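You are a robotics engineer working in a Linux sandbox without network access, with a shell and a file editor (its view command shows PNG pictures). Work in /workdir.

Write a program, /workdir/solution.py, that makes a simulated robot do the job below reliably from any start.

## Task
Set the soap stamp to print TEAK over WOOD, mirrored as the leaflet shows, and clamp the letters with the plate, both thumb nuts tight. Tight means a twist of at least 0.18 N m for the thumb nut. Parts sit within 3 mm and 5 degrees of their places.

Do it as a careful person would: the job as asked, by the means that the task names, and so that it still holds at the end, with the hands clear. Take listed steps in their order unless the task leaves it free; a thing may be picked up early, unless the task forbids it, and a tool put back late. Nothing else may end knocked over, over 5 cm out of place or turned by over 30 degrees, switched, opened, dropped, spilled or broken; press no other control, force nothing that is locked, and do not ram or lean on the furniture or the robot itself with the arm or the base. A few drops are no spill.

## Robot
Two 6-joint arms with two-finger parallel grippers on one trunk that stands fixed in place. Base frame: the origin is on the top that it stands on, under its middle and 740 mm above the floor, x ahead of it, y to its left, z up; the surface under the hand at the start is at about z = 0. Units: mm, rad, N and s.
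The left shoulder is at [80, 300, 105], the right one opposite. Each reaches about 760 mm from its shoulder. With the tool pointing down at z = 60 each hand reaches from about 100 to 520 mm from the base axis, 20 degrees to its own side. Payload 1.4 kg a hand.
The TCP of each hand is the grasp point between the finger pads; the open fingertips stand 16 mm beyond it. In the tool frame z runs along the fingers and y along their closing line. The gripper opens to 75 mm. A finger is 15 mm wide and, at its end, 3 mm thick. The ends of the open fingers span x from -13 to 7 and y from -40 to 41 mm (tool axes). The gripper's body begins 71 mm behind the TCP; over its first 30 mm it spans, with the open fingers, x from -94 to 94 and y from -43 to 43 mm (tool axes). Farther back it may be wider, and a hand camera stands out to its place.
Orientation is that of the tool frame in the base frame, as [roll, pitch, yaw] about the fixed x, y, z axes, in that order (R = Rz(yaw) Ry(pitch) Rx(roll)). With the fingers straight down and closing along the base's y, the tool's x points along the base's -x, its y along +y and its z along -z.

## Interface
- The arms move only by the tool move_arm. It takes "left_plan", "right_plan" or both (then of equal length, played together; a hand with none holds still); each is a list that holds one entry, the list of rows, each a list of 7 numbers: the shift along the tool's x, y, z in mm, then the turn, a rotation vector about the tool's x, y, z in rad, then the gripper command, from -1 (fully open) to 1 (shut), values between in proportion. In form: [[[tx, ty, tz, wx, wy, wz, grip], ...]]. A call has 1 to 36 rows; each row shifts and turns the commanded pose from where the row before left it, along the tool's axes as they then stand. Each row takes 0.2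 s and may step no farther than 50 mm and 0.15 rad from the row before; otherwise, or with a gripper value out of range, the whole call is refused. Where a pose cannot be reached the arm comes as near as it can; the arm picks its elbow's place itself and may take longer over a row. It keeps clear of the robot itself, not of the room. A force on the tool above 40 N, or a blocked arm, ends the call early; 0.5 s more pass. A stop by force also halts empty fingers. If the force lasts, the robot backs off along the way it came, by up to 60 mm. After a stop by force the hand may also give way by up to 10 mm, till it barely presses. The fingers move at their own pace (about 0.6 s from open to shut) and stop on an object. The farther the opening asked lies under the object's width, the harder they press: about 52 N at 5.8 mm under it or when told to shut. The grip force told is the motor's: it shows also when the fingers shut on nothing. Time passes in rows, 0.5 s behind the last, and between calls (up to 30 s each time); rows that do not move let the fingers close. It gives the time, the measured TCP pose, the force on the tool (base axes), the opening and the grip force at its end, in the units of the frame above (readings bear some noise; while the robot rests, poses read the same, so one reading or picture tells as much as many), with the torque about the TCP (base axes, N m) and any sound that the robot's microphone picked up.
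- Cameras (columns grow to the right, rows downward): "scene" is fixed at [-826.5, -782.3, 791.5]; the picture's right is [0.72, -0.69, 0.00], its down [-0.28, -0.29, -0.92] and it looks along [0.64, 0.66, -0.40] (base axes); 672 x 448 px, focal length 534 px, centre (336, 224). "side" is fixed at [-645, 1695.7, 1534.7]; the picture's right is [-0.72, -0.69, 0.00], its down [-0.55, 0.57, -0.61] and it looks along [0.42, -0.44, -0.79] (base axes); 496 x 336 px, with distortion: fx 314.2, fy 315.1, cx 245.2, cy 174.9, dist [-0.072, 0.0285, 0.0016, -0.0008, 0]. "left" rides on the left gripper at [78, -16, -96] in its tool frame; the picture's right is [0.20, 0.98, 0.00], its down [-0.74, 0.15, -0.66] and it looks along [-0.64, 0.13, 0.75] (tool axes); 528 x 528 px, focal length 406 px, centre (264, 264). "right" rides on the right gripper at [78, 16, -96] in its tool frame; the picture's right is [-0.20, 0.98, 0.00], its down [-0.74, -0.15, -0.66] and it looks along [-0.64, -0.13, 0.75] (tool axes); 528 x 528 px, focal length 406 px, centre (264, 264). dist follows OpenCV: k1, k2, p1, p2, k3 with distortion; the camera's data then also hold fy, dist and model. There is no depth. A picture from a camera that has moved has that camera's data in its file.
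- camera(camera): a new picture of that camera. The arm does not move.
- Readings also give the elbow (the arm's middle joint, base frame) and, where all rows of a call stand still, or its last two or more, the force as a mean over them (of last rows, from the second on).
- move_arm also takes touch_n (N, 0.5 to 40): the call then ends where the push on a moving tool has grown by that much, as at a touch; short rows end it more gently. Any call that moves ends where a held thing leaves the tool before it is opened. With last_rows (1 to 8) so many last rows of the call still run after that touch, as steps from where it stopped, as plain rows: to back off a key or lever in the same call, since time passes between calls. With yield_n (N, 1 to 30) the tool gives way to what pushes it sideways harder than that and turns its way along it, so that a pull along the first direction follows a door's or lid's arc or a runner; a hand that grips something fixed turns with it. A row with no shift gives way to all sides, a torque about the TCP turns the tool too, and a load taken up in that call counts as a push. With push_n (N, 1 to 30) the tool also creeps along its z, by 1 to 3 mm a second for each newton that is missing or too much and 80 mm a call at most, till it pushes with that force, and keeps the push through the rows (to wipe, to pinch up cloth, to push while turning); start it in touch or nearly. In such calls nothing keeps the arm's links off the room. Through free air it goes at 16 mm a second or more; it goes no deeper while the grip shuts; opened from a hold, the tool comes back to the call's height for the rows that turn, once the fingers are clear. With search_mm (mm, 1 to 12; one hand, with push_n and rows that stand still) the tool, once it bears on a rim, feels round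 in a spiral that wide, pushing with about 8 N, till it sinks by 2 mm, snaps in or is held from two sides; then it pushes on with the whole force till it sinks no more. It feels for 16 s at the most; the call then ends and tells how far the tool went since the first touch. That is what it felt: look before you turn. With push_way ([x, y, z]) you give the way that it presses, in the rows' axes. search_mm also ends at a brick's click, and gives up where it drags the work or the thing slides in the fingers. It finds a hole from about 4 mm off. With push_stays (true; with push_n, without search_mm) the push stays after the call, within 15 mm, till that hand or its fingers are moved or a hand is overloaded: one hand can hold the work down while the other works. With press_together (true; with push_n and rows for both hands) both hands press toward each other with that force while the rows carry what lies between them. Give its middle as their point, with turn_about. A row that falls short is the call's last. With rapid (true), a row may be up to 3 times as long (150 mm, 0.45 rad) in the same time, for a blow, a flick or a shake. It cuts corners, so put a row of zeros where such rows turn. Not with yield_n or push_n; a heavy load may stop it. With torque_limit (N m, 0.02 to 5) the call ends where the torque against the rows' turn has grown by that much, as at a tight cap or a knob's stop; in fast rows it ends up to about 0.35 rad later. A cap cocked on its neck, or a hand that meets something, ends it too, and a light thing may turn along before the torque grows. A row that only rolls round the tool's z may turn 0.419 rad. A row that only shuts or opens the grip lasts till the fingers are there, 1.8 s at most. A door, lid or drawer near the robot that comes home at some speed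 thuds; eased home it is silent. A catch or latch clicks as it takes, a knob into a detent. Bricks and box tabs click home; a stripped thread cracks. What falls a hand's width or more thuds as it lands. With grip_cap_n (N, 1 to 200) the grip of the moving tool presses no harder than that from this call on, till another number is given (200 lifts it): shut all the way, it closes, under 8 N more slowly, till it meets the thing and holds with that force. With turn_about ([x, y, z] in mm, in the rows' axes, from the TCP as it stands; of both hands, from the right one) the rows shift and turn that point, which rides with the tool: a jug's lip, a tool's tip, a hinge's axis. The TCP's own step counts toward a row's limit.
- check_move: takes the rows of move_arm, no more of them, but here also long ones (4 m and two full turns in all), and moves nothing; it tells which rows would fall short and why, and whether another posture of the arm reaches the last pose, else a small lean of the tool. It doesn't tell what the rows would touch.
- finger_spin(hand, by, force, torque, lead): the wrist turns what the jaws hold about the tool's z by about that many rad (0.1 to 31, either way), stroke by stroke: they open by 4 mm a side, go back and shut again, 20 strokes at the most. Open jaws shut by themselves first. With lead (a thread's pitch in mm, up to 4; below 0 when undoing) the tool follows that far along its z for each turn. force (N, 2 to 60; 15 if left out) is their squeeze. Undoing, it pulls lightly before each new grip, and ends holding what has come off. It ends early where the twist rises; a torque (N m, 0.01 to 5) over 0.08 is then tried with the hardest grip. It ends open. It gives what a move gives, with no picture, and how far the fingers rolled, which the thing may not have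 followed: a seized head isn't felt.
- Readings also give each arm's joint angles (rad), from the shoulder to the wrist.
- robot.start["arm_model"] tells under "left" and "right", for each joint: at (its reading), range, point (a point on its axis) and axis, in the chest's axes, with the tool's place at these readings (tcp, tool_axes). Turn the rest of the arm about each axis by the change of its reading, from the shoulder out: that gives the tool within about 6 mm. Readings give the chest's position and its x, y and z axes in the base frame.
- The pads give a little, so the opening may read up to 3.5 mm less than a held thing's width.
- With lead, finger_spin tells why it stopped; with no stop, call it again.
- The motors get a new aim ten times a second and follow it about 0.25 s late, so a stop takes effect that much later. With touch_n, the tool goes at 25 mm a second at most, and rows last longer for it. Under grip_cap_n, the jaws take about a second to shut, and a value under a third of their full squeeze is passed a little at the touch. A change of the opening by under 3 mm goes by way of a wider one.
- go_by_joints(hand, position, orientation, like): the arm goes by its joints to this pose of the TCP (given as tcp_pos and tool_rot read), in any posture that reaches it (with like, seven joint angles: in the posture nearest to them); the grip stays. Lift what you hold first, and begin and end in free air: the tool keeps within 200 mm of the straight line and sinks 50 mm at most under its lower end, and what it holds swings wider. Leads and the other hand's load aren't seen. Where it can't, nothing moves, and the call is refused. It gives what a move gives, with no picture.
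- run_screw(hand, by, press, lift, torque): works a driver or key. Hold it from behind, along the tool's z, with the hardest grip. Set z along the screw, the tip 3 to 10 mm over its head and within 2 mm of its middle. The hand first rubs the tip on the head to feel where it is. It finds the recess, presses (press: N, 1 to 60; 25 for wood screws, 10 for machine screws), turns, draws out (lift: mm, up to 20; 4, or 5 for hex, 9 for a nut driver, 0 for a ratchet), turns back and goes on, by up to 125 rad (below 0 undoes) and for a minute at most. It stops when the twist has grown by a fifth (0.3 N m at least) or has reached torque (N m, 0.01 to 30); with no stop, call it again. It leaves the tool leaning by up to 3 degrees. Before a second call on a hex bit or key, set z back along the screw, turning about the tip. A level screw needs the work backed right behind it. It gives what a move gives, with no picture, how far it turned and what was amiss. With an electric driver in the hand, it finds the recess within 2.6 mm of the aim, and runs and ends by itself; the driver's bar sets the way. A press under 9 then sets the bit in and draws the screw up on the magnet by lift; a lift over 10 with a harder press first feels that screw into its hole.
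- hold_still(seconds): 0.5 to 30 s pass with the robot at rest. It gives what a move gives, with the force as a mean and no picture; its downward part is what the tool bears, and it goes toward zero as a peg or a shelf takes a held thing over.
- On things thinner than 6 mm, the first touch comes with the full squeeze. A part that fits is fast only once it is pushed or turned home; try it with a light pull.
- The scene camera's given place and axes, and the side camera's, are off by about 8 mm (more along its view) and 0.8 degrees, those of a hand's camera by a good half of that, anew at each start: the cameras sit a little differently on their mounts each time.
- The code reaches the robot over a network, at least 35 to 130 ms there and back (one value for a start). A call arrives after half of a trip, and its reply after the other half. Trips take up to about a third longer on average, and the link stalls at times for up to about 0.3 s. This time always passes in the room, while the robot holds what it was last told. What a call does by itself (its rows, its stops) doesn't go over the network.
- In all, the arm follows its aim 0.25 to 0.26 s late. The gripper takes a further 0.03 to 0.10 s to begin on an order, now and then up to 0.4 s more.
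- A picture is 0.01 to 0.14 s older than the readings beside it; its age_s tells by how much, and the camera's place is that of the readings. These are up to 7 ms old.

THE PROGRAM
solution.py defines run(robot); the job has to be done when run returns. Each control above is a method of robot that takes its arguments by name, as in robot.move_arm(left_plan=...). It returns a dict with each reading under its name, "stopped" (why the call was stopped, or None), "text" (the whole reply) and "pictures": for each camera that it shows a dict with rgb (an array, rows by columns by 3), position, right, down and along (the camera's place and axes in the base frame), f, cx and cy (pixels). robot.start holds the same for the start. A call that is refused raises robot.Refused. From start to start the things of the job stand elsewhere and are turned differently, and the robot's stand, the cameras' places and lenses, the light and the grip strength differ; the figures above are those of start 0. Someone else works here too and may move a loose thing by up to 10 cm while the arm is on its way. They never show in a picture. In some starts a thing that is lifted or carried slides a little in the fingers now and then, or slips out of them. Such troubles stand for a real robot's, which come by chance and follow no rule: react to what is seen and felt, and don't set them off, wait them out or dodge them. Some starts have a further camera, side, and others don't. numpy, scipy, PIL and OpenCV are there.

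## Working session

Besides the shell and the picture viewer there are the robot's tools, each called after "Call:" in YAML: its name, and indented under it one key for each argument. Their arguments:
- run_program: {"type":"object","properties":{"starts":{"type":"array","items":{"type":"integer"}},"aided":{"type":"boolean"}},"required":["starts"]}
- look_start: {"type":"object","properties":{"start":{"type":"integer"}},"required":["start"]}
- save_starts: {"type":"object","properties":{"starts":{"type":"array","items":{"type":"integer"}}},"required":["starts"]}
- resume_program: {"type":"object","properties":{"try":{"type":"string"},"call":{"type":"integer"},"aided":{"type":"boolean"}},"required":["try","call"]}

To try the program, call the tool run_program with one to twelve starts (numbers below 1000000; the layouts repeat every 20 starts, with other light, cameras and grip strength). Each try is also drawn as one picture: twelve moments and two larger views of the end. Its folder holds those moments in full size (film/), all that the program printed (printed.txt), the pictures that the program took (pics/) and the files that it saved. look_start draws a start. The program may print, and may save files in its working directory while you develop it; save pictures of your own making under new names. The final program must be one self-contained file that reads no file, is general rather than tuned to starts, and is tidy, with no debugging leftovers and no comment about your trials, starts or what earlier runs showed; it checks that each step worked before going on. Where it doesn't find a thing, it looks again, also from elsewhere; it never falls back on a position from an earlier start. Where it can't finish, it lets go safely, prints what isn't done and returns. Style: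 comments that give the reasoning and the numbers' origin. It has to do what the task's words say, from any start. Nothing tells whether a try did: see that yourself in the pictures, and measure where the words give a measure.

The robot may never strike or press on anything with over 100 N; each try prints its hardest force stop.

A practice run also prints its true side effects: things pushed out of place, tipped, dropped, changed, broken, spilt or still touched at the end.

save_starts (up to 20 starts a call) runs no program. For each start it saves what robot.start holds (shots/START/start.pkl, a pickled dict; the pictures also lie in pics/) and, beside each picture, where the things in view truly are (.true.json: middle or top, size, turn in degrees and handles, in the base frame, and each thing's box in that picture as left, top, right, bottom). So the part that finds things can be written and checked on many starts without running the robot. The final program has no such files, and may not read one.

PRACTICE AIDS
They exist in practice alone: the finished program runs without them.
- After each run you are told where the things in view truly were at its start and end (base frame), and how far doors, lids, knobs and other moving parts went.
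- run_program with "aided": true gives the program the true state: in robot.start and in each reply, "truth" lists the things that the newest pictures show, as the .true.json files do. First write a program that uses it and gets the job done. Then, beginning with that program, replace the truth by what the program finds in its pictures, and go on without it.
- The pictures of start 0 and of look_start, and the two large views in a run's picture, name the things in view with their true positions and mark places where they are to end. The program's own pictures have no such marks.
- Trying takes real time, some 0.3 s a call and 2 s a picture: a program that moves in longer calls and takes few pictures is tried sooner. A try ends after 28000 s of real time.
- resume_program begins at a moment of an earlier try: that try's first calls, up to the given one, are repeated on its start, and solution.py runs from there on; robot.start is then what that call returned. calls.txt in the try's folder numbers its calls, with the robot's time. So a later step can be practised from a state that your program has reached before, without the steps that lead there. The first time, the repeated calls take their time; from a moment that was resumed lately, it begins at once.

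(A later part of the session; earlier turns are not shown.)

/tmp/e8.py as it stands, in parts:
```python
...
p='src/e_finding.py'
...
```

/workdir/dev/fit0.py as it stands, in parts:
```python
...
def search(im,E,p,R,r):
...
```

Call:
resume_program:
  try: "034_start449"
  call: 420
  aided: true

```text
start 449: the program ran to its end; ended at 992 s after 74 calls; force stops 0; side effects: none; picture: runs/036_start449/film.png
truly, at the start (base frame, mm): letter t block middle [170.0, -246.0, 26.0], turned 60.0 degrees; letter e block middle [101.0, -53.0, 17.0], turned 120.0 degrees; letter a block middle [173.0, -121.0, 26.0], turned 17.0 degrees; letter k block middle [174.0, 148.0, 26.0], turned 103.0 degrees; letter w block middle [298.0, 203.0, 26.0], turned -178.0 degrees; letter o block middle [244.0, -248.0, 26.0], turned -110.0 degrees; letter o block middle [532.0, 221.0, 17.0], turned 154.0 degrees; letter d block middle [418.0, -45.0, 26.0], turned 57.0 degrees; keeper plate middle [232.0, -30.0, 22.0], turned -90.0 degrees; thumb nut middle [407.0, 112.0, 17.0], turned -115.0 degrees; thumb nut middle [256.0, -329.0, 17.0], turned 63.0 degrees; letter n block middle [402.0, -305.0, 26.0], turned -90.0 degrees; letter i block middle [337.0, 245.0, 26.0], turned 90.0 degrees; letter l block middle [402.0, 190.0, 26.0], turned -90.0 degrees; type holder middle [347.0, -30.0, 24.0], turned -90.0 degrees; stamp board middle [317.0, -30.0, 10.0], turned -90.0 degrees
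truly, at the end (base frame, mm): letter t block middle [364.0, -57.0, 34.0], turned -89.0 degrees; letter e block middle [364.0, -40.0, 34.0], turned -90.0 degrees; letter a block middle [365.0, -22.0, 34.0], turned -89.0 degrees; letter k block middle [364.0, -3.0, 34.0], turned -90.0 degrees; letter w block middle [330.0, -58.0, 34.0], turned -89.0 degrees; letter o block middle [330.0, -40.0, 34.0], turned -90.0 degrees; letter o block middle [330.0, -22.0, 34.0], turned 89.0 degrees; letter d block middle [330.0, -4.0, 34.0], turned -90.0 degrees; keeper plate middle [348.0, -30.0, 28.0], turned -90.0 degrees; thumb nut middle [407.0, 112.0, 17.0], turned -115.0 degrees; thumb nut middle [256.0, -329.0, 17.0], turned 63.0 degrees; letter i block middle [337.0, 245.0, 26.0], turned 90.0 degrees; letter n block middle [402.0, -305.0, 26.0], turned -90.0 degrees; letter l block middle [402.0, 190.0, 26.0], turned -90.0 degrees; stamp board middle [317.0, -30.0, 10.0], turned -90.0 degrees; type holder middle [347.0, -30.0, 24.0], turned -90.0 degrees
```

```bash
cd /workdir; cat runs/036_start449/log.txt | cut -c1-170; grep -n "class Guesses" -A16 src/j_steps.py | head -0
```

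```text
[c2 p2 t880]   fit hold 0.76 133 [0.08 0.   0.01] [-0.28 -0.05  0.02]
[c4 p2 t883]    feel [-0.99  0.37  0.07] 27.14 f [-2.33  1.66  4.4 ] [0. 0. 0.] [-0.05  0.1  -0.04]
[c5 p2 t884]    feel [-1.14  0.07  0.13] 25.54 f [-0.71  0.59  6.3 ] [0. 0. 0.] [-0.05  0.1  -0.04]
[c6 p2 t885]    feel [-0.65  0.37  0.07] 25.24 f [-2.14  2.56  8.8 ] [0. 0. 0.] [-0.05  0.1  -0.04]
[c8 p2 t888]    feel [-0.46  0.7   0.14] 24.12 f [-2.64  2.35  5.4 ] [ 0.42 -0.66 -0.09] [ 0.12 -0.53 -0.04]
[c9 p2 t889]    feel [-0.37  0.73  0.14] 23.85 f [-2.75  2.85  8.1 ] [ 0.42 -0.66 -0.09] [ 0.12 -0.53 -0.04]
[c11 p2 t892]    feel [-0.31  0.99  0.08] 23.79 f [-2.43  1.86 10.8 ] [ 0.66 -1.29 -0.18] [ 0.12 -0.53 -0.04]
[c13 p2 t895]    feel [-0.31  0.23  0.24] 24.09 f [-3.44  2.24  9.  ] [ 0.87 -2.05 -0.24] [ 0.12 -0.53 -0.04]
[c15 p2 t898]    feel [-0.42 -0.18  0.18] 24.19 f [-2.64  2.05  8.7 ] [ 1.14 -2.72 -0.36] [ 0.17 -0.82 -0.02]
[c17 p2 t901]    feel [-0.34 -0.09  0.12] 24.55 f [-3.14  2.55  9.  ] [ 1.55 -3.37 -0.46] [ 0.28 -1.14 -0.02]
[c19 p2 t904]    feel [-0.18 -0.05 -0.17] 24.6 f [-3.55  3.04  8.9 ] [ 1.86 -3.9  -0.54] [ 0.28 -1.14 -0.02]
[c21 p2 t908]    feel [ 1.3  -1.9  -0.15] 20.81 f [-1.01  0.38 -0.9 ] [ 1.95 -4.31 -0.38] [ 0.15 -1.31  0.06]
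[c22 p2 t909]    feel [ 1.25 -2.3  -0.16] 17.63 f [-0.42  0.89 -0.8 ] [ 2.51 -4.59 -0.45] [ 0.7  -1.59 -0.01]
[c24 p3 t910]   fit hold 0.73 85 [0.11 0.04 0.35] [-0.09  0.06 -0.05]
[c24 p3 t910]    feel [ 0.64 -1.67 -0.13] 14.05 f [-0.7  -0.21 -0.1 ] [ 2.51 -4.59 -0.45] [ 0.7  -1.59 -0.01]
[c26 p4 t912]   fit hold 0.81 79 [0.69 0.   0.07] [-0.16  0.19  0.02]
[c26 p4 t912]    feel [ 1.4  -1.78 -0.13] 10.79 f [-0.31  0.79 -0.5 ] [ 2.51 -4.59 -0.45] [ 0.7  -1.59 -0.01]
[c28 p5 t913]   fit hold 0.78 73 [ 0.39 -0.03  0.08] [0.01 0.12 0.05]
[c28 p5 t913]    feel [ 1.14 -2.2   0.09] 7.45 f [ 0.8   0.01 -0.2 ] [ 2.51 -4.59 -0.45] [ 0.7  -1.59 -0.01]
[c29 p5 t915] DOWN
[c32 p6 t919]   fit hold 0.81 166 [-1.21 -0.01 -0.25] [-0.13 -0.33 -0.12]
[c32 p6 t919]   fit plate 0.00 0 [0. 0. 0.] [0. 0. 0.]
[c32 p6 t919]   fit plate 0.00 0 [0. 0. 0.] [0. 0. 0.]
[c33 p6 t922]   down at [219. -31.  34.] dz -1.29 f [0.3 1.9 6.7]
[c36 p6 t925] SET DOWN [[ -0.02   1.     0.   219.8 ]
 [ -1.    -0.02   0.   -29.36]
 [  0.     0.     1.    19.  ]
 [  0.     0.     0.     1.  ]]
[c41 p8 t942] PLAN steel None 0.00 w2.0 [220. -29.  21.] yaw -91 tilt 0 | true  pl d=[ 0.6 -1.4 -0.5] yaw -90.0 tilt 0
[c41 p8 t942]      right direct 71.0 1.2 [0. 0. 0.] grip [ 1.5 -0.  13.5] z [ 0.  0. -1.] joints [ 64.  20. 100.  54.  91. -25.] cpu 5
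[c45 p9 t956]   fit holder 0.93 96 [ 1.01  0.41 -0.6 ] [-0.23  0.22  0.27]
[c47 p10 t958]   fit plate 0.91 203 [-1.7  -0.23 -0.05] [-0.15  0.11  0.07]
[c47 p10 t958]   take None 0.00 w2.8 [-1.7  -0.22 -0.05] [0.   0.   0.07] | true  pl d=[ 0.4  0.3 -0.5] yaw -90.0 tilt 0
[c49 p11 t961]   fit plate 0.84 191 [ 0.22 -0.44 -0.59] [-0.24  0.16  0.02]
[c49 p11 t961]   take None 0.00 w3.2 [-1.47 -0.66 -0.64] [0.  0.  0.1] | true  pl d=[-0.1  0.1 -1.1] yaw -90.0 tilt 0
[c51 p11 t964]   grip w 57.4 miss [0.56 0.13 0.65] [ 0.06  0.01 -0.06] f [-0.4 -0.8  0.5]
[c53 p12 t965]   fit hold 0.79 162 [ 0.78 -0.08  0.19] [-0.16  0.15  0.06]
[c55 p13 t968]   fit hold 0.70 124 [ 0.02 -0.01  0.02] [ 0.09 -0.03  0.07]
[c57 p13 t971]    feel [ 0.77  0.02 -0.01] 25.5 f [-0.01  0.9  -0.9 ] [0. 0. 0.] [-0.05  0.1  -0.04]
[c58 p13 t973]    feel [0.32 0.02 0.04] 22.71 f [-0.42  1.29 -0.6 ] [0. 0. 0.] [-0.05  0.1  -0.04]
[c59 p13 t974]    feel [ 0.35  0.4  -0.07] 20.81 f [ 0.79  0.51 -0.2 ] [0. 0. 0.] [-0.05  0.1  -0.04]
[c60 p13 t975]    feel [ 0.59  0.49 -0.07] 18.42 f [ 0.19  0.4  -1.  ] [ 0.06  0.29 -0.02] [ 0.06  0.29 -0.02]
[c61 p13 t976]    feel [-0.01  0.03  0.04] 15.09 f [ 0.01 -0.7   0.3 ] [ 0.06  0.29 -0.02] [ 0.06  0.29 -0.02]
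[c63 p14 t977]   fit hold 0.79 86 [0.48 0.23 1.02] [-0.13 -0.5   0.08]
[c63 p14 t977]    feel [1.23 0.28 0.08] 12.97 f [ 1.31 -0.48 -0.8 ] [ 0.06  0.29 -0.02] [ 0.06  0.29 -0.02]
[c65 p15 t979]   fit hold 0.79 77 [ 0.32 -0.15 -0.81] [ 0.08  0.68 -0.12]
[c65 p15 t979]    feel [ 1.07  0.35 -0.1 ] 8.51 f [-1.81  1.18 -1.3 ] [ 0.06  0.29 -0.02] [ 0.06  0.29 -0.02]
[c67 p16 t980]   fit hold58 0.42 30 [-0.02 -0.7  -4.05] [ 0.19  2.68 -0.57]
[c67 p16 t980]   fit hold 0.69 52 [ 0.61 -0.    0.16] [ 0.03  0.11 -0.02]
[c67 p16 t980]    feel [0.83 0.64 0.05] 5.26 f [0.4  0.01 0.5 ] [ 0.06  0.29 -0.02] [ 0.06  0.29 -0.02]
[c73 p17 t987]   fit holder 0.92 79 [ 1.66  1.69 -0.47] [0.03 0.22 0.03]
[c73 p17 t987]   fit seated 0.82 78 [1.03 0.59 0.23] [0.11 0.26 0.12]
[c73 p17 t987] SEATED
[c74 p17 t992] END real 154 cpu 6
```

```bash
cd /workdir; python3 - <<'E'
import glob,re,numpy as np
out=[]
for f in sorted(glob.glob('runs/02*/log.txt')+glob.glob('runs/03[01]*/log.txt')):
    seq=[]
    for l in open(f):
        m=re.search(r' stud \S+ \[([^\]]*)\]',l)
        if m: seq.append([float(x) for x in m[1].split()])
        elif ' stroke ' in l and seq:
            out.append((len(seq),f,np.array(seq)));seq=[]
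print(sorted(o[0] for o in out))
for n,f,s in out:
    if n>11: print(f,n);print(' '.join('(%.1f,%.1f)'%tuple(p[:2]) for p in s))
E
sed -i 's/XXXX//' src/j_steps.py; ./build.sh final; awk 'length>120' solution.py; python3 /tmp/unused.py; grep -c dbg solution.py; diff /tmp/final_032.py solution.py
```

```text
[1, 1, 1, 1, 1, 1, 1, 1, 1, 1, 1, 1, 1, 1, 1, 1, 1, 1, 1, 1, 1, 1, 1, 1, 1, 1, 1, 1, 1, 1, 1, 1, 1, 1, 1, 1, 1, 1, 1, 1, 1, 1, 1, 1, 1, 1, 1, 1, 1, 1, 1, 1, 1, 1, 1, 1, 1, 1, 1, 1, 2, 2, 2, 2, 2, 2, 2, 2, 2, 2, 2, 2, 2, 2, 2, 2, 2, 2, 2, 3, 3, 3, 3, 3, 3, 3, 3, 4, 4, 4, 4, 4, 5, 5, 5, 6, 7, 8, 8, 8, 8, 9, 9, 10, 18, 19, 20, 23, 23, 23, 23, 28, 29, 48, 73]
runs/020_start51/log.txt 18
(-0.3,0.2) (-0.5,0.1) (-0.1,0.3) (-1.0,-1.2) (0.7,-0.8) (1.6,0.1) (1.3,-0.4) (-0.5,-1.1) (0.7,-0.9) (0.5,-0.9) (1.0,0.8) (-0.4,-0.2) (0.2,-0.0) (-0.5,0.4) (0.3,0.5) (0.1,0.5) (-1.0,1.4) (-1.4,-1.4)
runs/020_start56/log.txt 20
(-0.1,-0.2) (0.2,-0.2) (1.4,1.4) (0.4,1.4) (-0.2,-0.0) (-0.6,-0.5) (-0.5,0.6) (0.6,-0.3) (-0.1,0.2) (0.1,0.3) (0.4,-2.5) (0.2,-1.7) (1.1,-1.2) (1.5,-0.2) (-0.7,-0.1) (0.5,-0.2) (0.7,-0.4) (0.1,0.6) (-0.3,-1.3) (-1.7,-0.4)
runs/022_start80/log.txt 23
(-0.6,0.0) (-0.2,0.8) (-0.1,0.2) (0.0,-0.9) (-0.8,-0.4) (0.6,0.5) (0.3,-0.4) (0.4,-0.5) (0.4,0.8) (0.5,0.2) (-1.7,1.8) (-2.5,1.6) (-1.9,0.3) (-1.5,1.4) (0.7,0.8) (1.4,-0.3) (-0.2,-0.7) (-0.4,0.4) (-0.1,-0.8) (0.5,-1.4) (-0.7,1.8) (-0.9,-1.4) (-1.6,-0.2)
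runs/022_start83/log.txt 48
(-0.7,-0.6) (-0.9,-0.0) (-0.7,0.5) (-0.6,0.6) (-0.2,-0.1) (1.0,-0.1) (-0.2,0.6) (-0.1,0.1) (0.5,-0.6) (-0.1,1.4) (1.2,1.1) (1.0,0.6) (-0.2,-0.1) (0.5,-0.9) (-0.2,-1.5) (0.1,0.7) (-1.5,-0.8) (0.4,0.5) (0.9,-0.4) (-1.4,0.5) (0.1,-1.1) (1.0,-0.9) (0.2,0.2) (0.6,0.1) (0.5,0.2) (-0.2,0.5) (-0.6,0.5) (-0.7,0.2) (-0.3,0.3) (-1.1,-0.5) (-0.0,-0.2) (-0.1,-0.9) (0.2,-0.6) (-0.3,1.9) (0.9,-0.2) (0.9,2.6) (1.0,2.1) (1.1,1.5) (0.7,-0.9) (-0.2,-0.5) (-1.6,1.7) (1.3,0.8) (-1.2,2.1) (-1.5,-0.4) (1.1,-0.2) (1.1,0.5) (0.1,0.2) (-0.9,-0.1)
runs/022_start95/log.txt 29
(0.0,0.9) (0.2,0.8) (0.3,0.0) (-0.9,-0.2) (0.2,-0.4) (0.2,0.2) (-0.3,-0.3) (1.7,-0.2) (-1.0,0.1) (0.3,-1.3) (1.4,-0.0) (-0.7,-1.4) (-0.4,0.8) (0.3,0.3) (0.5,-0.6) (1.3,0.9) (-1.3,0.5) (-1.0,-0.3) (0.9,0.4) (0.9,-0.7) (-1.0,0.9) (0.5,1.6) (0.2,0.2) (-0.7,-0.8) (0.7,0.3) (-0.1,0.5) (1.2,-0.2) (-0.1,-1.3) (-0.5,-1.0)
runs/023_start105/log.txt 28
(-0.6,-0.2) (-0.3,-0.1) (-0.2,0.5) (0.1,-0.3) (-0.0,0.4) (0.4,0.1) (-0.9,-0.5) (0.0,-0.7) (0.1,0.1) (0.8,0.4) (1.3,-0.0) (-1.1,1.3) (0.5,-0.1) (0.1,1.7) (1.3,0.2) (0.9,-0.2) (0.1,-0.5) (-1.3,0.8) (0.2,-1.6) (-1.0,1.3) (0.2,1.2) (1.2,-0.7) (-0.1,0.4) (0.3,0.0) (-0.5,-0.1) (0.1,-0.5) (0.8,0.1) (-2.6,-0.5)
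runs/024_start120/log.txt 23
(0.3,-0.7) (-0.5,0.1) (-0.3,0.0) (0.2,-0.9) (0.4,-0.3) (0.9,0.8) (-0.0,0.9) (0.2,-1.4) (-0.3,-1.4) (-0.3,-0.6) (0.9,-1.2) (0.9,-0.7) (-1.1,-0.1) (0.6,0.2) (-0.6,0.5) (-0.6,0.7) (0.6,0.3) (-0.6,-1.8) (-0.2,-1.1) (-0.1,0.8) (2.0,0.1) (-1.3,-1.0) (-0.1,-0.2)
runs/024_start130/log.txt 23
(-0.9,-0.9) (-0.1,-1.0) (0.7,-0.7) (0.2,-0.6) (0.1,-0.6) (-0.2,-0.3) (0.4,0.1) (0.2,0.1) (-0.4,0.1) (0.1,0.8) (0.0,0.0) (-0.1,0.7) (-0.6,-0.3) (1.0,-0.3) (-0.6,0.6) (1.5,0.3) (1.8,0.8) (-1.2,0.2) (0.5,0.3) (0.2,1.1) (-0.1,1.2) (-0.8,1.0) (-0.4,0.1)
runs/024_start130/log.txt 73
(2.0,1.3) (1.0,1.9) (0.5,0.8) (1.3,-0.1) (0.6,-0.7) (0.8,-0.1) (0.4,0.0) (1.1,-0.3) (-0.2,-0.4) (-1.4,0.7) (-0.3,0.2) (-0.5,-0.3) (-0.6,0.9) (0.1,-1.5) (-0.9,-0.6) (-0.2,0.7) (-1.5,-0.1) (-0.4,1.1) (0.7,-1.3) (-0.7,-0.3) (-0.6,-0.1) (1.4,0.5) (0.4,-1.1) (-0.3,0.7) (1.1,0.0) (0.6,-0.0) (1.1,-0.6) (0.1,-0.7) (0.7,-0.8) (-1.0,-0.1) (-0.5,-0.2) (-0.3,0.8) (0.1,1.1) (0.5,-1.3) (0.6,-1.3) (-1.0,-0.5) (1.1,0.2) (1.2,0.6) (0.1,-1.2) (-0.4,1.0) (-1.7,1.0) (-0.3,-0.9) (1.2,1.0) (-0.9,-1.3) (0.9,0.1) (0.6,0.4) (0.2,-0.2) (0.2,-0.3) (0.2,0.0) (0.5,-0.0) (-1.4,0.6) (-1.2,-0.3) (-1.2,1.1) (0.3,-1.7) (0.9,1.1) (0.3,-0.9) (0.8,0.9) (-0.0,-1.0) (0.7,0.3) (0.8,1.2) (0.1,2.0) (-0.7,-0.3) (1.6,-0.3) (0.0,-1.5) (-0.7,0.8) (-1.1,-0.6) (1.1,1.2) (0.9,0.8) (1.9,0.4) (0.7,0.4) (0.4,-0.4) (-0.2,-0.3) (-1.0,-0.6)
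runs/025_start138/log.txt 23
(-0.1,0.2) (0.2,-1.2) (0.1,-0.8) (0.1,-0.7) (-0.3,-0.7) (0.6,0.4) (-1.1,0.7) (-1.0,1.1) (-1.3,-0.0) (-0.2,0.9) (-0.1,-0.6) (0.6,0.1) (0.3,-0.4) (-0.4,0.8) (0.5,1.1) (0.6,0.5) (-1.9,-0.6) (0.7,-0.5) (-2.2,-0.5) (-0.9,0.2) (1.8,-0.5) (-1.5,-0.6) (-0.6,-0.2)
runs/025_start143/log.txt 19
(-0.7,0.9) (0.6,0.1) (1.5,0.5) (0.9,-0.3) (0.6,-0.2) (-0.6,0.0) (0.1,-0.7) (-0.6,0.0) (-0.8,0.3) (0.6,0.5) (-0.6,-1.4) (0.3,1.0) (0.2,-0.8) (-0.9,-0.1) (1.3,-0.8) (0.7,1.1) (-0.5,-1.2) (-0.5,-1.1) (-1.6,0.2)
built 1.2 s
[]
undefined {'Rotation', 'cv2', 'collections', 'np', 'ConvexHull', 'itertools', 'least_squares', 'contextlib'}
0
1395c1395,1396
<         return grip[2, 2] < 0.2 and clearance(placed(self.over_spot(grip), self.points)) > 1.2
---
>         """Whether the hand stays off the ground. The plate goes on its rests, beside which there is room."""
>         return self.shape is PLATE or grip[2, 2] < 0.2 and clearance(placed(self.over_spot(grip), self.points)) > 1.2
2336a2338,2339
>         In such small moves friction can hold the arm up to 3 mm beside its command, try after try,
>         so half of each miss is added to a lead by which the command goes beyond that place.
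2338c2341
<         guesses, passed, offset = Guesses(0.8, 0.8, 0.25 * DEG), False, np.zeros(3)
---
>         guesses, passed, offset, lead = Guesses(0.8, 0.8, 0.25 * DEG), False, np.zeros(3), np.zeros(3)
2339a2343
>         longest_lead = np.array([3, 3, 0.6 * DEG])
2362c2366
<                 offset = guesses.best
---
>                 offset = guesses.best + lead
2363a2368
>                 lead = np.clip(lead + (guesses.best - at) / 2, -longest_lead, longest_lead)
2365c2370
<                 offset = guesses.best
---
>                 offset = guesses.best + lead
```

```bash
cd /workdir; cp solution.py /tmp/final_037.py; rm -rf /tmp/src_037; cp -r src /tmp/src_037; md5sum solution.py
```

```text
fe1f8968a8b1c886083cf61bb97fbbef  solution.py
```

Call:
run_program:
  starts: [500,501,502,503,504,505,506,507,508,509,510,511]

```text
start 500: the program ran to its end; ended at 2240 s after 923 calls; force stops 0; side effects: none; picture: runs/037_start500/film.png
truly, at the start (base frame, mm): letter t block middle [346.0, -278.0, 26.0], turned 33.0 degrees; letter e block middle [165.0, 0.0, 9.0], turned -94.0 degrees; letter a block middle [421.0, -383.0, 26.0], turned -78.0 degrees; letter k block middle [336.0, -57.0, 26.0], turned -48.0 degrees; letter w block middle [264.0, 120.0, 26.0], turned 81.0 degrees; letter o block middle [235.0, -161.0, 26.0], turned 84.0 degrees; letter o block middle [452.0, 311.0, 26.0], turned 144.0 degrees; keeper plate middle [282.0, -30.0, 22.0], turned -90.0 degrees; thumb nut middle [345.0, 149.0, 17.0], turned -12.0 degrees; thumb nut middle [291.0, -264.0, 17.0], turned -5.0 degrees; letter n block middle [452.0, -305.0, 26.0], turned -90.0 degrees; letter i block middle [387.0, 245.0, 26.0], turned 90.0 degrees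; letter l block middle [452.0, 190.0, 26.0], turned -90.0 degrees; type holder middle [397.0, -30.0, 24.0], turned -90.0 degrees; stamp board middle [367.0, -30.0, 10.0], turned -90.0 degrees; leaflet middle [632.0, -30.0, 133.0], turned -90.0 degrees
truly, at the end (base frame, mm): letter t block middle [413.0, -57.0, 34.0], turned -91.0 degrees; letter e block middle [414.0, -40.0, 34.0], turned -91.0 degrees; letter a block middle [414.0, -22.0, 34.0], turned -91.0 degrees; letter k block middle [414.0, -4.0, 34.0], turned -91.0 degrees; letter w block middle [379.0, -57.0, 34.0], turned -91.0 degrees; letter o block middle [380.0, -39.0, 34.0], turned 89.0 degrees; letter o block middle [380.0, -21.0, 34.0], turned 89.0 degrees; letter d block middle [381.0, -3.0, 34.0], turned -91.0 degrees; keeper plate middle [397.0, -29.0, 27.0], turned -91.0 degrees; thumb nut middle [398.0, 44.0, 38.0], turned -60.0 degrees; thumb nut middle [396.0, -104.0, 38.0], turned 30.0 degrees; letter i block middle [387.0, 245.0, 26.0], turned 90.0 degrees; letter n block middle [452.0, -305.0, 26.0], turned -90.0 degrees; letter l block middle [452.0, 190.0, 26.0], turned -90.0 degrees; slat middle [147.0, -815.0, 9.0], turned -92.0 degrees; short divider middle [212.0, -330.0, -270.0], turned -90.0 degrees

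start 501: the program ran to its end; ended at 1217 s after 587 calls; force stops 0; side effects: none; picture: runs/037_start501/film.png
truly, at the start (base frame, mm): letter t block middle [356.0, -193.0, 26.0], turned 103.0 degrees; letter e block middle [295.0, 322.0, 26.0], turned -4.0 degrees; letter a block middle [263.0, -164.0, 26.0], turned -3.0 degrees; letter k block middle [465.0, 237.0, 26.0], turned 164.0 degrees; letter w block middle [258.0, 265.0, 26.0], turned -19.0 degrees; letter o block middle [611.0, -193.0, 17.0], turned 101.0 degrees; letter o block middle [247.0, 190.0, 26.0], turned -82.0 degrees; letter d block middle [511.0, -143.0, 26.0], turned 102.0 degrees; keeper plate middle [282.0, 70.0, 22.0], turned -90.0 degrees; thumb nut middle [344.0, 302.0, 17.0], turned -29.0 degrees; thumb nut middle [426.0, -294.0, 17.0], turned 138.0 degrees; letter i block middle [387.0, 345.0, 26.0], turned 90.0 degrees; letter l block middle [452.0, 290.0, 26.0], turned -90.0 degrees; letter n block middle [452.0, -205.0, 26.0], turned -90.0 degrees; type holder middle [397.0, 70.0, 24.0], turned -90.0 degrees; stamp board middle [367.0, 70.0, 10.0], turned -90.0 degrees
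truly, at the end (base frame, mm): letter t block middle [415.0, 43.0, 34.0], turned -90.0 degrees; letter e block middle [415.0, 61.0, 34.0], turned -90.0 degrees; letter a block middle [415.0, 78.0, 34.0], turned -90.0 degrees; letter k block middle [415.0, 97.0, 34.0], turned -89.0 degrees; letter w block middle [381.0, 43.0, 34.0], turned -90.0 degrees; letter o block middle [381.0, 78.0, 34.0], turned 90.0 degrees; letter o block middle [381.0, 60.0, 34.0], turned -90.0 degrees; letter d block middle [381.0, 96.0, 34.0], turned -90.0 degrees; keeper plate middle [398.0, 69.0, 27.0], turned -90.0 degrees; thumb nut middle [398.0, 144.0, 38.0], turned 149.0 degrees; thumb nut middle [397.0, -4.0, 38.0], turned -124.0 degrees; letter i block middle [387.0, 345.0, 26.0], turned 90.0 degrees; letter l block middle [452.0, 290.0, 26.0], turned -90.0 degrees; slat middle [147.0, -715.0, 9.0], turned -92.0 degrees; letter n block middle [452.0, -205.0, 26.0], turned -90.0 degrees; stamp board middle [367.0, 70.0, 10.0], turned -90.0 degrees

start 502: the program ran to its end; ended at 1264 s after 575 calls; force stops 0; side effects: none; picture: runs/037_start502/film.png
truly, at the start (base frame, mm): letter t block middle [461.0, -146.0, 26.0], turned 44.0 degrees; letter e block middle [558.0, 252.0, 8.0], turned -179.0 degrees; letter a block middle [410.0, -375.0, 26.0], turned -125.0 degrees; letter k block middle [498.0, 174.0, 26.0], turned 134.0 degrees; letter w block middle [494.0, 114.0, 26.0], turned 174.0 degrees; letter o block middle [280.0, -339.0, 26.0], turned 86.0 degrees; letter o block middle [202.0, -52.0, 17.0], turned -130.0 degrees; letter d block middle [185.0, -133.0, 17.0], turned 130.0 degrees; keeper plate middle [282.0, -80.0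, 22.0], turned -90.0 degrees; thumb nut middle [457.0, 292.0, 17.0], turned 3.0 degrees; thumb nut middle [322.0, -388.0, 17.0], turned 45.0 degrees; letter n block middle [452.0, -355.0, 26.0], turned -90.0 degrees; letter i block middle [387.0, 195.0, 26.0], turned 90.0 degrees; letter l block middle [452.0, 140.0, 26.0], turned -90.0 degrees; type holder middle [397.0, -80.0, 24.0], turned -90.0 degrees; stamp board middle [367.0, -80.0, 10.0], turned -90.0 degrees
truly, at the end (base frame, mm): letter t block middle [413.0, -108.0, 34.0], turned -91.0 degrees; letter e block middle [413.0, -90.0, 34.0], turned -91.0 degrees; letter a block middle [414.0, -72.0, 34.0], turned -92.0 degrees; letter w block middle [380.0, -108.0, 34.0], turned -91.0 degrees; letter o block middle [380.0, -72.0, 34.0], turned 89.0 degrees; letter o block middle [380.0, -89.0, 34.0], turned -90.0 degrees; letter d block middle [380.0, -54.0, 34.0], turned -91.0 degrees; keeper plate middle [397.0, -80.0, 27.0], turned -90.0 degrees; thumb nut middle [396.0, -155.0, 38.0], turned -151.0 degrees; thumb nut middle [398.0, -7.0, 38.0], turned -92.0 degrees; letter n block middle [452.0, -355.0, 26.0], turned -90.0 degrees; letter i block middle [387.0, 195.0, 26.0], turned 90.0 degrees; letter l block middle [452.0, 140.0, 26.0], turned -90.0 degrees; stamp board middle [367.0, -80.0, 10.0], turned -90.0 degrees; type holder middle [397.0, -81.0, 24.0], turned -91.0 degrees

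start 503: the program ran to its end; ended at 1422 s after 712 calls; force stops 0; side effects: none; picture: runs/037_start503/film.png
truly, at the start (base frame, mm): letter t block middle [347.0, -255.0, 26.0], turned 160.0 degrees; letter e block middle [205.0, 91.0, 17.0], turned -33.0 degrees; letter a block middle [502.0, 5.0, 26.0], turned -171.0 degrees; letter k block middle [343.0, 227.0, 26.0], turned -103.0 degrees; letter w block middle [462.0, 327.0, 26.0], turned -147.0 degrees; letter o block middle [230.0, -214.0, 26.0], turned -59.0 degrees; letter o block middle [181.0, 47.0, 9.0], turned -100.0 degrees; letter d block middle [291.0, -313.0, 26.0], turned -126.0 degrees; keeper plate middle [282.0, -30.0, 22.0], turned -90.0 degrees; thumb nut middle [205.0, -155.0, 10.0], turned 39.0 degrees; thumb nut middle [149.0, -99.0, 8.0], turned -89.0 degrees; letter n block middle [452.0, -305.0, 26.0], turned -90.0 degrees; letter i block middle [387.0, 245.0, 26.0], turned 90.0 degrees; letter l block middle [452.0, 190.0, 26.0], turned -90.0 degrees; type holder middle [397.0, -30.0, 24.0], turned -90.0 degrees; stamp board middle [367.0, -30.0, 10.0], turned -90.0 degrees
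truly, at the end (base frame, mm): letter t block middle [414.0, -58.0, 34.0], turned -92.0 degrees; letter e block middle [414.0, -40.0, 34.0], turned -91.0 degrees; letter a block middle [414.0, -22.0, 34.0], turned -92.0 degrees; letter k block middle [415.0, -4.0, 34.0], turned -91.0 degrees; letter w block middle [380.0, -57.0, 34.0], turned -91.0 degrees; letter o block middle [380.0, -40.0, 34.0], turned -91.0 degrees; letter o block middle [381.0, -21.0, 34.0], turned 89.0 degrees; letter d block middle [381.0, -3.0, 34.0], turned -91.0 degrees; keeper plate middle [397.0, -30.0, 27.0], turned -91.0 degrees; thumb nut middle [398.0, 43.0, 38.0], turned 59.0 degrees; letter i block middle [387.0, 245.0, 26.0], turned 90.0 degrees; letter n block middle [452.0, -305.0, 26.0], turned -90.0 degrees; letter l block middle [452.0, 190.0, 26.0], turned -90.0 degrees; stamp board middle [367.0, -30.0, 10.0], turned -90.0 degrees

start 504: the program ran to its end; ended at 1613 s after 780 calls; force stops 0; side effects: none; picture: runs/037_start504/film.png
truly, at the start (base frame, mm): letter t block middle [289.0, -167.0, 26.0], turned 76.0 degrees; letter e block middle [225.0, 29.0, 26.0], turned -62.0 degrees; letter a block middle [363.0, -283.0, 26.0], turned -49.0 degrees; letter k block middle [347.0, 290.0, 26.0], turned -56.0 degrees; letter w block middle [477.0, 425.0, 26.0], turned -52.0 degrees; letter o block middle [459.0, 29.0, 26.0], turned -93.0 degrees; letter o block middle [493.0, -13.0, 26.0], turned 37.0 degrees; letter d block middle [413.0, -227.0, 26.0], turned -170.0 degrees; keeper plate middle [282.0, 70.0, 22.0], turned -90.0 degrees; thumb nut middle [294.0, 287.0, 17.0], turned 36.0 degrees; thumb nut middle [470.0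, 162.0, 17.0], turned -9.0 degrees; letter i block middle [387.0, 345.0, 26.0], turned 90.0 degrees; letter l block middle [452.0, 290.0, 26.0], turned -90.0 degrees; letter n block middle [452.0, -205.0, 26.0], turned -90.0 degrees; type holder middle [397.0, 70.0, 24.0], turned -90.0 degrees; stamp board middle [367.0, 70.0, 10.0], turned -90.0 degrees
truly, at the end (base frame, mm): letter t block middle [413.0, 42.0, 34.0], turned -91.0 degrees; letter e block middle [414.0, 60.0, 34.0], turned -91.0 degrees; letter a block middle [414.0, 78.0, 34.0], turned -91.0 degrees; letter k block middle [414.0, 96.0, 34.0], turned -91.0 degrees; letter w block middle [379.0, 43.0, 34.0], turned -91.0 degrees; letter o block middle [380.0, 79.0, 34.0], turned -91.0 degrees; letter o block middle [380.0, 61.0, 34.0], turned 89.0 degrees; letter d block middle [380.0, 97.0, 34.0], turned -91.0 degrees; keeper plate middle [397.0, 68.0, 27.0], turned -91.0 degrees; thumb nut middle [396.0, -5.0, 38.0], turned 56.0 degrees; thumb nut middle [398.0, 143.0, 38.0], turned 117.0 degrees; letter i block middle [387.0, 345.0, 26.0], turned 90.0 degrees; letter l block middle [452.0, 290.0, 26.0], turned -90.0 degrees; slat middle [147.0, -715.0, 9.0], turned -92.0 degrees; letter n block middle [452.0, -205.0, 26.0], turned -90.0 degrees; stamp board middle [367.0, 70.0, 10.0], turned -90.0 degrees

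start 505: the program ran to its end; ended at 1024 s after 452 calls; force stops 0; side effects: none; picture: runs/037_start505/film.png
truly, at the start (base frame, mm): letter t block middle [252.0, -217.0, 26.0], turned 147.0 degrees; letter e block middle [199.0, 218.0, 26.0], turned -5.0 degrees; letter a block middle [460.0, -260.0, 26.0], turned 25.0 degrees; letter k block middle [448.0, 45.0, 26.0], turned -60.0 degrees; letter w block middle [311.0, 286.0, 26.0], turned 45.0 degrees; letter o block middle [369.0, -251.0, 26.0], turned 122.0 degrees; letter o block middle [175.0, 51.0, 26.0], turned -61.0 degrees; letter d block middle [319.0, -356.0, 26.0], turned 161.0 degrees; keeper plate middle [232.0, -30.0, 22.0], turned -90.0 degrees; thumb nut middle [172.0, -96.0, 17.0], turned 96.0 degrees; thumb nut middle [422.0, -21.0, 17.0], turned 123.0 degrees; letter n block middle [402.0, -305.0, 26.0], turned -90.0 degrees; letter i block middle [337.0, 245.0, 26.0], turned 90.0 degrees; letter l block middle [402.0, 190.0, 26.0], turned -90.0 degrees; type holder middle [347.0, -30.0, 24.0], turned -90.0 degrees; stamp board middle [317.0, -30.0, 10.0], turned -90.0 degrees
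truly, at the end (base frame, mm): letter t block middle [363.0, -57.0, 34.0], turned -91.0 degrees; letter e block middle [363.0, -39.0, 34.0], turned -91.0 degrees; letter a block middle [363.0, -21.0, 34.0], turned -90.0 degrees; letter k block middle [363.0, -3.0, 34.0], turned -90.0 degrees; letter w block middle [329.0, -57.0, 34.0], turned -91.0 degrees; letter o block middle [330.0, -21.0, 34.0], turned 89.0 degrees; letter o block middle [329.0, -39.0, 34.0], turned -91.0 degrees; letter d block middle [330.0, -3.0, 34.0], turned -90.0 degrees; keeper plate middle [346.0, -31.0, 27.0], turned -90.0 degrees; thumb nut middle [346.0, -104.0, 38.0], turned 88.0 degrees; thumb nut middle [347.0, 44.0, 38.0], turned 88.0 degrees; letter i block middle [337.0, 245.0, 26.0], turned 90.0 degrees; letter l block middle [402.0, 190.0, 26.0], turned -90.0 degrees; stamp board middle [317.0, -30.0, 10.0], turned -90.0 degrees; type holder middle [346.0, -30.0, 24.0], turned -90.0 degrees

start 506: the program ran to its end; ended at 1488 s after 708 calls; force stops 0; side effects: none; picture: runs/037_start506/film.png
truly, at the start (base frame, mm): letter t block middle [474.0, -37.0, 26.0], turned -168.0 degrees; letter e block middle [248.0, 202.0, 26.0], turned 8.0 degrees; letter a block middle [460.0, 133.0, 26.0], turned 12.0 degrees; letter k block middle [226.0, 141.0, 26.0], turned 20.0 degrees; letter w block middle [156.0, -80.0, 17.0], turned 175.0 degrees; letter o block middle [495.0, -301.0, 26.0], turned 160.0 degrees; letter o block middle [273.0, 93.0, 26.0], turned 49.0 degrees; letter d block middle [477.0, -133.0, 26.0], turned 126.0 degrees; keeper plate middle [282.0, -30.0, 22.0], turned -90.0 degrees; thumb nut middle [504.0, 319.0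, 17.0], turned 63.0 degrees; thumb nut middle [285.0, -178.0, 17.0], turned -41.0 degrees; letter n block middle [452.0, -305.0, 26.0], turned -90.0 degrees; letter i block middle [387.0, 245.0, 26.0], turned 90.0 degrees; letter l block middle [452.0, 190.0, 26.0], turned -90.0 degrees; type holder middle [397.0, -30.0, 24.0], turned -90.0 degrees; stamp board middle [367.0, -30.0, 10.0], turned -90.0 degrees
truly, at the end (base frame, mm): letter t block middle [414.0, -58.0, 34.0], turned -90.0 degrees; letter e block middle [414.0, -40.0, 34.0], turned -91.0 degrees; letter a block middle [414.0, -22.0, 34.0], turned -91.0 degrees; letter k block middle [414.0, -4.0, 34.0], turned -91.0 degrees; letter w block middle [380.0, -58.0, 34.0], turned -91.0 degrees; letter o block middle [380.0, -22.0, 34.0], turned -91.0 degrees; letter o block middle [380.0, -40.0, 34.0], turned 89.0 degrees; letter d block middle [380.0, -4.0, 34.0], turned -91.0 degrees; keeper plate middle [396.0, -30.0, 27.0], turned -91.0 degrees; thumb nut middle [396.0, -105.0, 38.0], turned 179.0 degrees; thumb nut middle [398.0, 43.0, 38.0], turned -120.0 degrees; letter i block middle [387.0, 245.0, 26.0], turned 90.0 degrees; letter n block middle [452.0, -305.0, 26.0], turned -90.0 degrees; letter l block middle [452.0, 190.0, 26.0], turned -90.0 degrees; stamp board middle [367.0, -30.0, 10.0], turned -90.0 degrees; slat middle [147.0, -815.0, 9.0], turned -92.0 degrees

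start 507: the program ran to its end; ended at 1173 s after 492 calls; force stops 0; side effects: none; picture: runs/037_start507/film.png
truly, at the start (base frame, mm): letter t block middle [373.0, -207.0, 26.0], turned 142.0 degrees; letter e block middle [439.0, 183.0, 26.0], turned 99.0 degrees; letter a block middle [414.0, -137.0, 26.0], turned -109.0 degrees; letter k block middle [448.0, -10.0, 26.0], turned -155.0 degrees; letter w block middle [294.0, 282.0, 26.0], turned 153.0 degrees; letter o block middle [273.0, -261.0, 26.0], turned -71.0 degrees; letter o block middle [286.0, 134.0, 26.0], turned -162.0 degrees; letter d block middle [363.0, -348.0, 26.0], turned 5.0 degrees; keeper plate middle [232.0, 20.0, 22.0], turned -90.0 degrees; thumb nut middle [216.0, 237.0, 17.0], turned -59.0 degrees; thumb nut middle [312.0, -341.0, 17.0], turned 53.0 degrees; letter n block middle [402.0, -255.0, 26.0], turned -90.0 degrees; letter l block middle [402.0, 240.0, 26.0], turned -90.0 degrees; letter i block middle [337.0, 295.0, 26.0], turned 90.0 degrees; type holder middle [347.0, 20.0, 24.0], turned -90.0 degrees; stamp board middle [317.0, 20.0, 10.0], turned -90.0 degrees
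truly, at the end (base frame, mm): letter t block middle [363.0, -6.0, 34.0], turned -91.0 degrees; letter e block middle [363.0, 11.0, 34.0], turned -90.0 degrees; letter a block middle [363.0, 29.0, 34.0], turned -91.0 degrees; letter k block middle [363.0, 47.0, 34.0], turned -90.0 degrees; letter w block middle [329.0, -7.0, 34.0], turned -90.0 degrees; letter o block middle [329.0, 30.0, 34.0], turned -91.0 degrees; letter o block middle [329.0, 11.0, 34.0], turned 90.0 degrees; letter d block middle [329.0, 48.0, 34.0], turned -90.0 degrees; keeper plate middle [346.0, 21.0, 27.0], turned -90.0 degrees; thumb nut middle [347.0, 95.0, 38.0], turned 148.0 degrees; thumb nut middle [346.0, -53.0, 38.0], turned -121.0 degrees; letter i block middle [337.0, 295.0, 26.0], turned 90.0 degrees; letter n block middle [402.0, -255.0, 26.0], turned -90.0 degrees; letter l block middle [402.0, 240.0, 26.0], turned -90.0 degrees; stamp board middle [317.0, 20.0, 10.0], turned -90.0 degrees; type holder middle [346.0, 21.0, 24.0], turned -90.0 degrees

start 508: the program ran to its end; ended at 1125 s after 489 calls; force stops 0; side effects: none; picture: runs/037_start508/film.png
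truly, at the start (base frame, mm): letter t block middle [171.0, -108.0, 17.0], turned 163.0 degrees; letter e block middle [485.0, 149.0, 26.0], turned -131.0 degrees; letter a block middle [338.0, -277.0, 26.0], turned 50.0 degrees; letter k block middle [459.0, -34.0, 26.0], turned -125.0 degrees; letter w block middle [654.0, 206.0, 17.0], turned 108.0 degrees; letter o block middle [338.0, -345.0, 26.0], turned 124.0 degrees; letter o block middle [265.0, 100.0, 26.0], turned 167.0 degrees; keeper plate middle [282.0, -30.0, 22.0], turned -90.0 degrees; thumb nut middle [435.0, 284.0, 17.0], turned 142.0 degrees; thumb nut middle [206.0, -169.0, 11.0], turned 112.0 degrees; letter n block middle [452.0, -305.0, 26.0], turned -90.0 degrees; letter i block middle [387.0, 245.0, 26.0], turned 90.0 degrees; letter l block middle [452.0, 190.0, 26.0], turned -90.0 degrees; type holder middle [397.0, -30.0, 24.0], turned -90.0 degrees; stamp board middle [367.0, -30.0, 10.0], turned -90.0 degrees; leaflet middle [632.0, -30.0, 133.0], turned -90.0 degrees
truly, at the end (base frame, mm): letter t block middle [414.0, -58.0, 34.0], turned -91.0 degrees; letter e block middle [414.0, -39.0, 34.0], turned -90.0 degrees; letter a block middle [414.0, -22.0, 34.0], turned -91.0 degrees; letter k block middle [414.0, -3.0, 34.0], turned -91.0 degrees; letter d block middle [380.0, -3.0, 34.0], turned -91.0 degrees; keeper plate middle [396.0, -29.0, 27.0], turned -91.0 degrees; thumb nut middle [398.0, 44.0, 38.0], turned 56.0 degrees; thumb nut middle [396.0, -104.0, 38.0], turned -1.0 degrees; letter i block middle [387.0, 245.0, 26.0], turned 90.0 degrees; letter n block middle [452.0, -305.0, 26.0], turned -90.0 degrees; letter l block middle [452.0, 190.0, 26.0], turned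 -90.0 degrees; slat middle [147.0, -815.0, 9.0], turned -92.0 degrees; stamp board middle [367.0, -30.0, 10.0], turned -90.0 degrees

start 509: the program ran to its end; ended at 1222 s after 524 calls; force stops 0; side effects: none; picture: runs/037_start509/film.png
truly, at the start (base frame, mm): letter t block middle [170.0, -246.0, 26.0], turned 60.0 degrees; letter e block middle [101.0, -53.0, 17.0], turned 120.0 degrees; letter a block middle [173.0, -121.0, 26.0], turned 17.0 degrees; letter k block middle [174.0, 148.0, 26.0], turned 103.0 degrees; letter w block middle [298.0, 203.0, 26.0], turned -178.0 degrees; letter o block middle [244.0, -248.0, 26.0], turned -110.0 degrees; letter o block middle [532.0, 221.0, 17.0], turned 154.0 degrees; keeper plate middle [232.0, -30.0, 22.0], turned -90.0 degrees; thumb nut middle [407.0, 112.0, 17.0], turned -115.0 degrees; thumb nut middle [256.0, -329.0, 17.0], turned 63.0 degrees; letter n block middle [402.0, -305.0, 26.0], turned -90.0 degrees; letter i block middle [337.0, 245.0, 26.0], turned 90.0 degrees; letter l block middle [402.0, 190.0, 26.0], turned -90.0 degrees; type holder middle [347.0, -30.0, 24.0], turned -90.0 degrees; stamp board middle [317.0, -30.0, 10.0], turned -90.0 degrees; leaflet middle [582.0, -30.0, 133.0], turned -90.0 degrees
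truly, at the end (base frame, mm): letter t block middle [364.0, -56.0, 34.0], turned -90.0 degrees; letter e block middle [364.0, -39.0, 34.0], turned -90.0 degrees; letter a block middle [364.0, -21.0, 34.0], turned -90.0 degrees; letter k block middle [364.0, -3.0, 34.0], turned -90.0 degrees; letter w block middle [330.0, -56.0, 34.0], turned -90.0 degrees; letter o block middle [330.0, -39.0, 34.0], turned -90.0 degrees; letter o block middle [330.0, -21.0, 34.0], turned 90.0 degrees; letter d block middle [330.0, -3.0, 34.0], turned -90.0 degrees; keeper plate middle [346.0, -29.0, 27.0], turned -90.0 degrees; thumb nut middle [347.0, 44.0, 38.0], turned 58.0 degrees; thumb nut middle [347.0, -104.0, 38.0], turned -123.0 degrees; letter i block middle [337.0, 245.0, 26.0], turned 90.0 degrees; letter n block middle [402.0, -305.0, 26.0], turned -90.0 degrees; letter l block middle [402.0, 190.0, 26.0], turned -90.0 degrees; stamp board middle [317.0, -30.0, 10.0], turned -90.0 degrees; type holder middle [347.0, -30.0, 24.0], turned -90.0 degrees

start 510: the program ran to its end; ended at 1316 s after 599 calls; force stops 0; side effects: none; picture: runs/037_start510/film.png
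truly, at the start (base frame, mm): letter t block middle [364.0, -248.0, 26.0], turned 38.0 degrees; letter e block middle [249.0, -175.0, 17.0], turned 15.0 degrees; letter a block middle [450.0, -266.0, 26.0], turned -59.0 degrees; letter k block middle [190.0, 63.0, 26.0], turned -107.0 degrees; letter w block middle [202.0, 124.0, 26.0], turned -106.0 degrees; letter o block middle [555.0, -310.0, 26.0], turned -96.0 degrees; letter o block middle [405.0, 219.0, 17.0], turned -89.0 degrees; letter d block middle [476.0, 13.0, 26.0], turned 80.0 degrees; keeper plate middle [362.0, -175.0, 22.0], turned -45.0 degrees; thumb nut middle [222.0, -55.0, 17.0], turned 159.0 degrees; thumb nut middle [405.0, -308.0, 17.0], turned -33.0 degrees; stamp board middle [422.0, -115.0, 10.0], turned -45.0 degrees; letter l block middle [327.0, 100.0, 26.0], turned -45.0 degrees; type holder middle [443.0, -94.0, 24.0], turned -45.0 degrees; letter i block middle [242.0, 93.0, 26.0], turned 135.0 degrees; letter n block middle [677.0, -250.0, 26.0], turned -45.0 degrees
truly, at the end (base frame, mm): letter t block middle [475.0, -101.0, 34.0], turned -46.0 degrees; letter e block middle [462.0, -88.0, 34.0], turned -46.0 degrees; letter a block middle [449.0, -76.0, 34.0], turned -45.0 degrees; letter k block middle [437.0, -63.0, 34.0], turned -46.0 degrees; letter w block middle [450.0, -125.0, 34.0], turned -46.0 degrees; letter o block middle [438.0, -112.0, 34.0], turned 134.0 degrees; letter o block middle [425.0, -100.0, 34.0], turned 134.0 degrees; letter d block middle [413.0, -87.0, 34.0], turned -46.0 degrees; keeper plate middle [443.0, -93.0, 27.0], turned 134.0 degrees; thumb nut middle [495.0, -147.0, 38.0], turned -137.0 degrees; thumb nut middle [392.0, -41.0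, 38.0], turned 117.0 degrees; letter i block middle [242.0, 93.0, 26.0], turned 135.0 degrees; door lever middle [114.0, 766.0, 281.0], turned to -0.0 degrees (shut 0.0, open 40.0); letter l block middle [327.0, 100.0, 26.0], turned -45.0 degrees; stamp board middle [422.0, -115.0, 10.0], turned -45.0 degrees; type holder middle [443.0, -94.0, 24.0], turned -46.0 degrees
truly, parts that move: door lever turns from 0 (shut) to 40 (open) degrees: -0 at the start, -0 to -0 on the way, -0 at the end

start 511: the program ran to its end; ended at 1200 s after 569 calls; force stops 0; side effects: none; picture: runs/037_start511/film.png
truly, at the start (base frame, mm): letter t block middle [395.0, -146.0, 26.0], turned 157.0 degrees; letter e block middle [310.0, -50.0, 26.0], turned 63.0 degrees; letter a block middle [369.0, -298.0, 26.0], turned 135.0 degrees; letter k block middle [506.0, 0.0, 26.0], turned -94.0 degrees; letter w block middle [322.0, 314.0, 26.0], turned -139.0 degrees; letter o block middle [436.0, -152.0, 26.0], turned 135.0 degrees; letter o block middle [633.0, 323.0, 17.0], turned -61.0 degrees; letter d block middle [307.0, -145.0, 26.0], turned -99.0 degrees; keeper plate middle [282.0, 70.0, 22.0], turned -90.0 degrees; thumb nut middle [457.0, 361.0, 17.0], turned -161.0 degrees; thumb nut middle [319.0, 198.0, 17.0], turned 160.0 degrees; letter i block middle [387.0, 345.0, 26.0], turned 90.0 degrees; letter l block middle [452.0, 290.0, 26.0], turned -90.0 degrees; letter n block middle [452.0, -205.0, 26.0], turned -90.0 degrees; type holder middle [397.0, 70.0, 24.0], turned -90.0 degrees; stamp board middle [367.0, 70.0, 10.0], turned -90.0 degrees
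truly, at the end (base frame, mm): letter t block middle [414.0, 43.0, 34.0], turned -91.0 degrees; letter e block middle [414.0, 61.0, 34.0], turned -91.0 degrees; letter a block middle [415.0, 79.0, 34.0], turned -91.0 degrees; letter k block middle [415.0, 97.0, 34.0], turned -91.0 degrees; letter w block middle [379.0, 43.0, 34.0], turned -91.0 degrees; letter o block middle [380.0, 62.0, 34.0], turned -92.0 degrees; letter o block middle [381.0, 79.0, 34.0], turned -91.0 degrees; letter d block middle [381.0, 97.0, 34.0], turned -91.0 degrees; keeper plate middle [397.0, 70.0, 27.0], turned -91.0 degrees; thumb nut middle [396.0, -4.0, 38.0], turned -150.0 degrees; thumb nut middle [398.0, 144.0, 38.0], turned -33.0 degrees; letter i block middle [387.0, 345.0, 26.0], turned 90.0 degrees; letter l block middle [452.0, 290.0, 26.0], turned -90.0 degrees; slat middle [147.0, -715.0, 9.0], turned -92.0 degrees; letter n block middle [452.0, -205.0, 26.0], turned -90.0 degrees; stamp board middle [367.0, 70.0, 10.0], turned -90.0 degrees
```

```bash
cd /workdir; for d in runs/037_*; do echo -n "$d: "; cat $d/printed.txt | head -3; echo; done; cat /tmp/ends.py; cat dev/sheet.py; for s in 502 508; do python3 dev/sheet.py 037_start$s -20 -5 256 5; cp pics/m.png pics/m$s.png; done; python3 dev/sheet.py 037_start503 -10 0 256 5 ; cp pics/m.png pics/m503.png; python3 /tmp/ends.py 037
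```

```text
runs/037_start500: 
runs/037_start501: 
runs/037_start502: 
runs/037_start503: 
runs/037_start504: 
runs/037_start505: 
runs/037_start506: 
runs/037_start507: 
runs/037_start508: 
runs/037_start509: 
runs/037_start510: 
runs/037_start511: 
import cv2,numpy as np,glob,sys
ims=[]
for d in sorted(glob.glob(f'runs/{sys.argv[1]}_*')):
    fs=sorted(glob.glob(d+'/pics/*.png'),key=lambda f:int(f.split('/')[-1].split('_')[0]))
    ims.append(cv2.putText(cv2.resize(cv2.imread(fs[-1])[::-1,::-1],(380,380),interpolation=cv2.INTER_AREA),d[-3:]+' n=%d'%len(fs),(3,16),0,.6,(0,255,255),2))
ims+=[ims[0]*0]*(-len(ims)%4)
cv2.imwrite('pics/ends.png',np.vstack([np.hstack(ims[i:i+4]) for i in range(0,len(ims),4)]))
import cv2,numpy as np,glob,sys
run,a,b=sys.argv[1],int(sys.argv[2]),int(sys.argv[3]);w=int(sys.argv[4]) if len(sys.argv)>4 else 200;cols=int(sys.argv[5]) if len(sys.argv)>5 else 8
fs=sorted(glob.glob(f'runs/{run}/pics/*.png'),key=lambda f:int(f.split('/')[-1].split('_')[0]))
print(len(fs));sel=list(enumerate(fs))[a:b] if b else list(enumerate(fs))[a:]
ims=[cv2.putText(cv2.resize(cv2.imread(f)[::-1,::-1],(w,w),interpolation=cv2.INTER_AREA),'%d:%s'%(i,f.split('/')[-1][:5]),(3,16),0,.5,(0,255,255),2) for i,f in sel]
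ims+=[ims[0]*0]*(-len(ims)%cols)
cv2.imwrite('pics/m.png',np.vstack([np.hstack(ims[i:i+cols]) for i in range(0,len(ims),cols)]))
121
114
104
```

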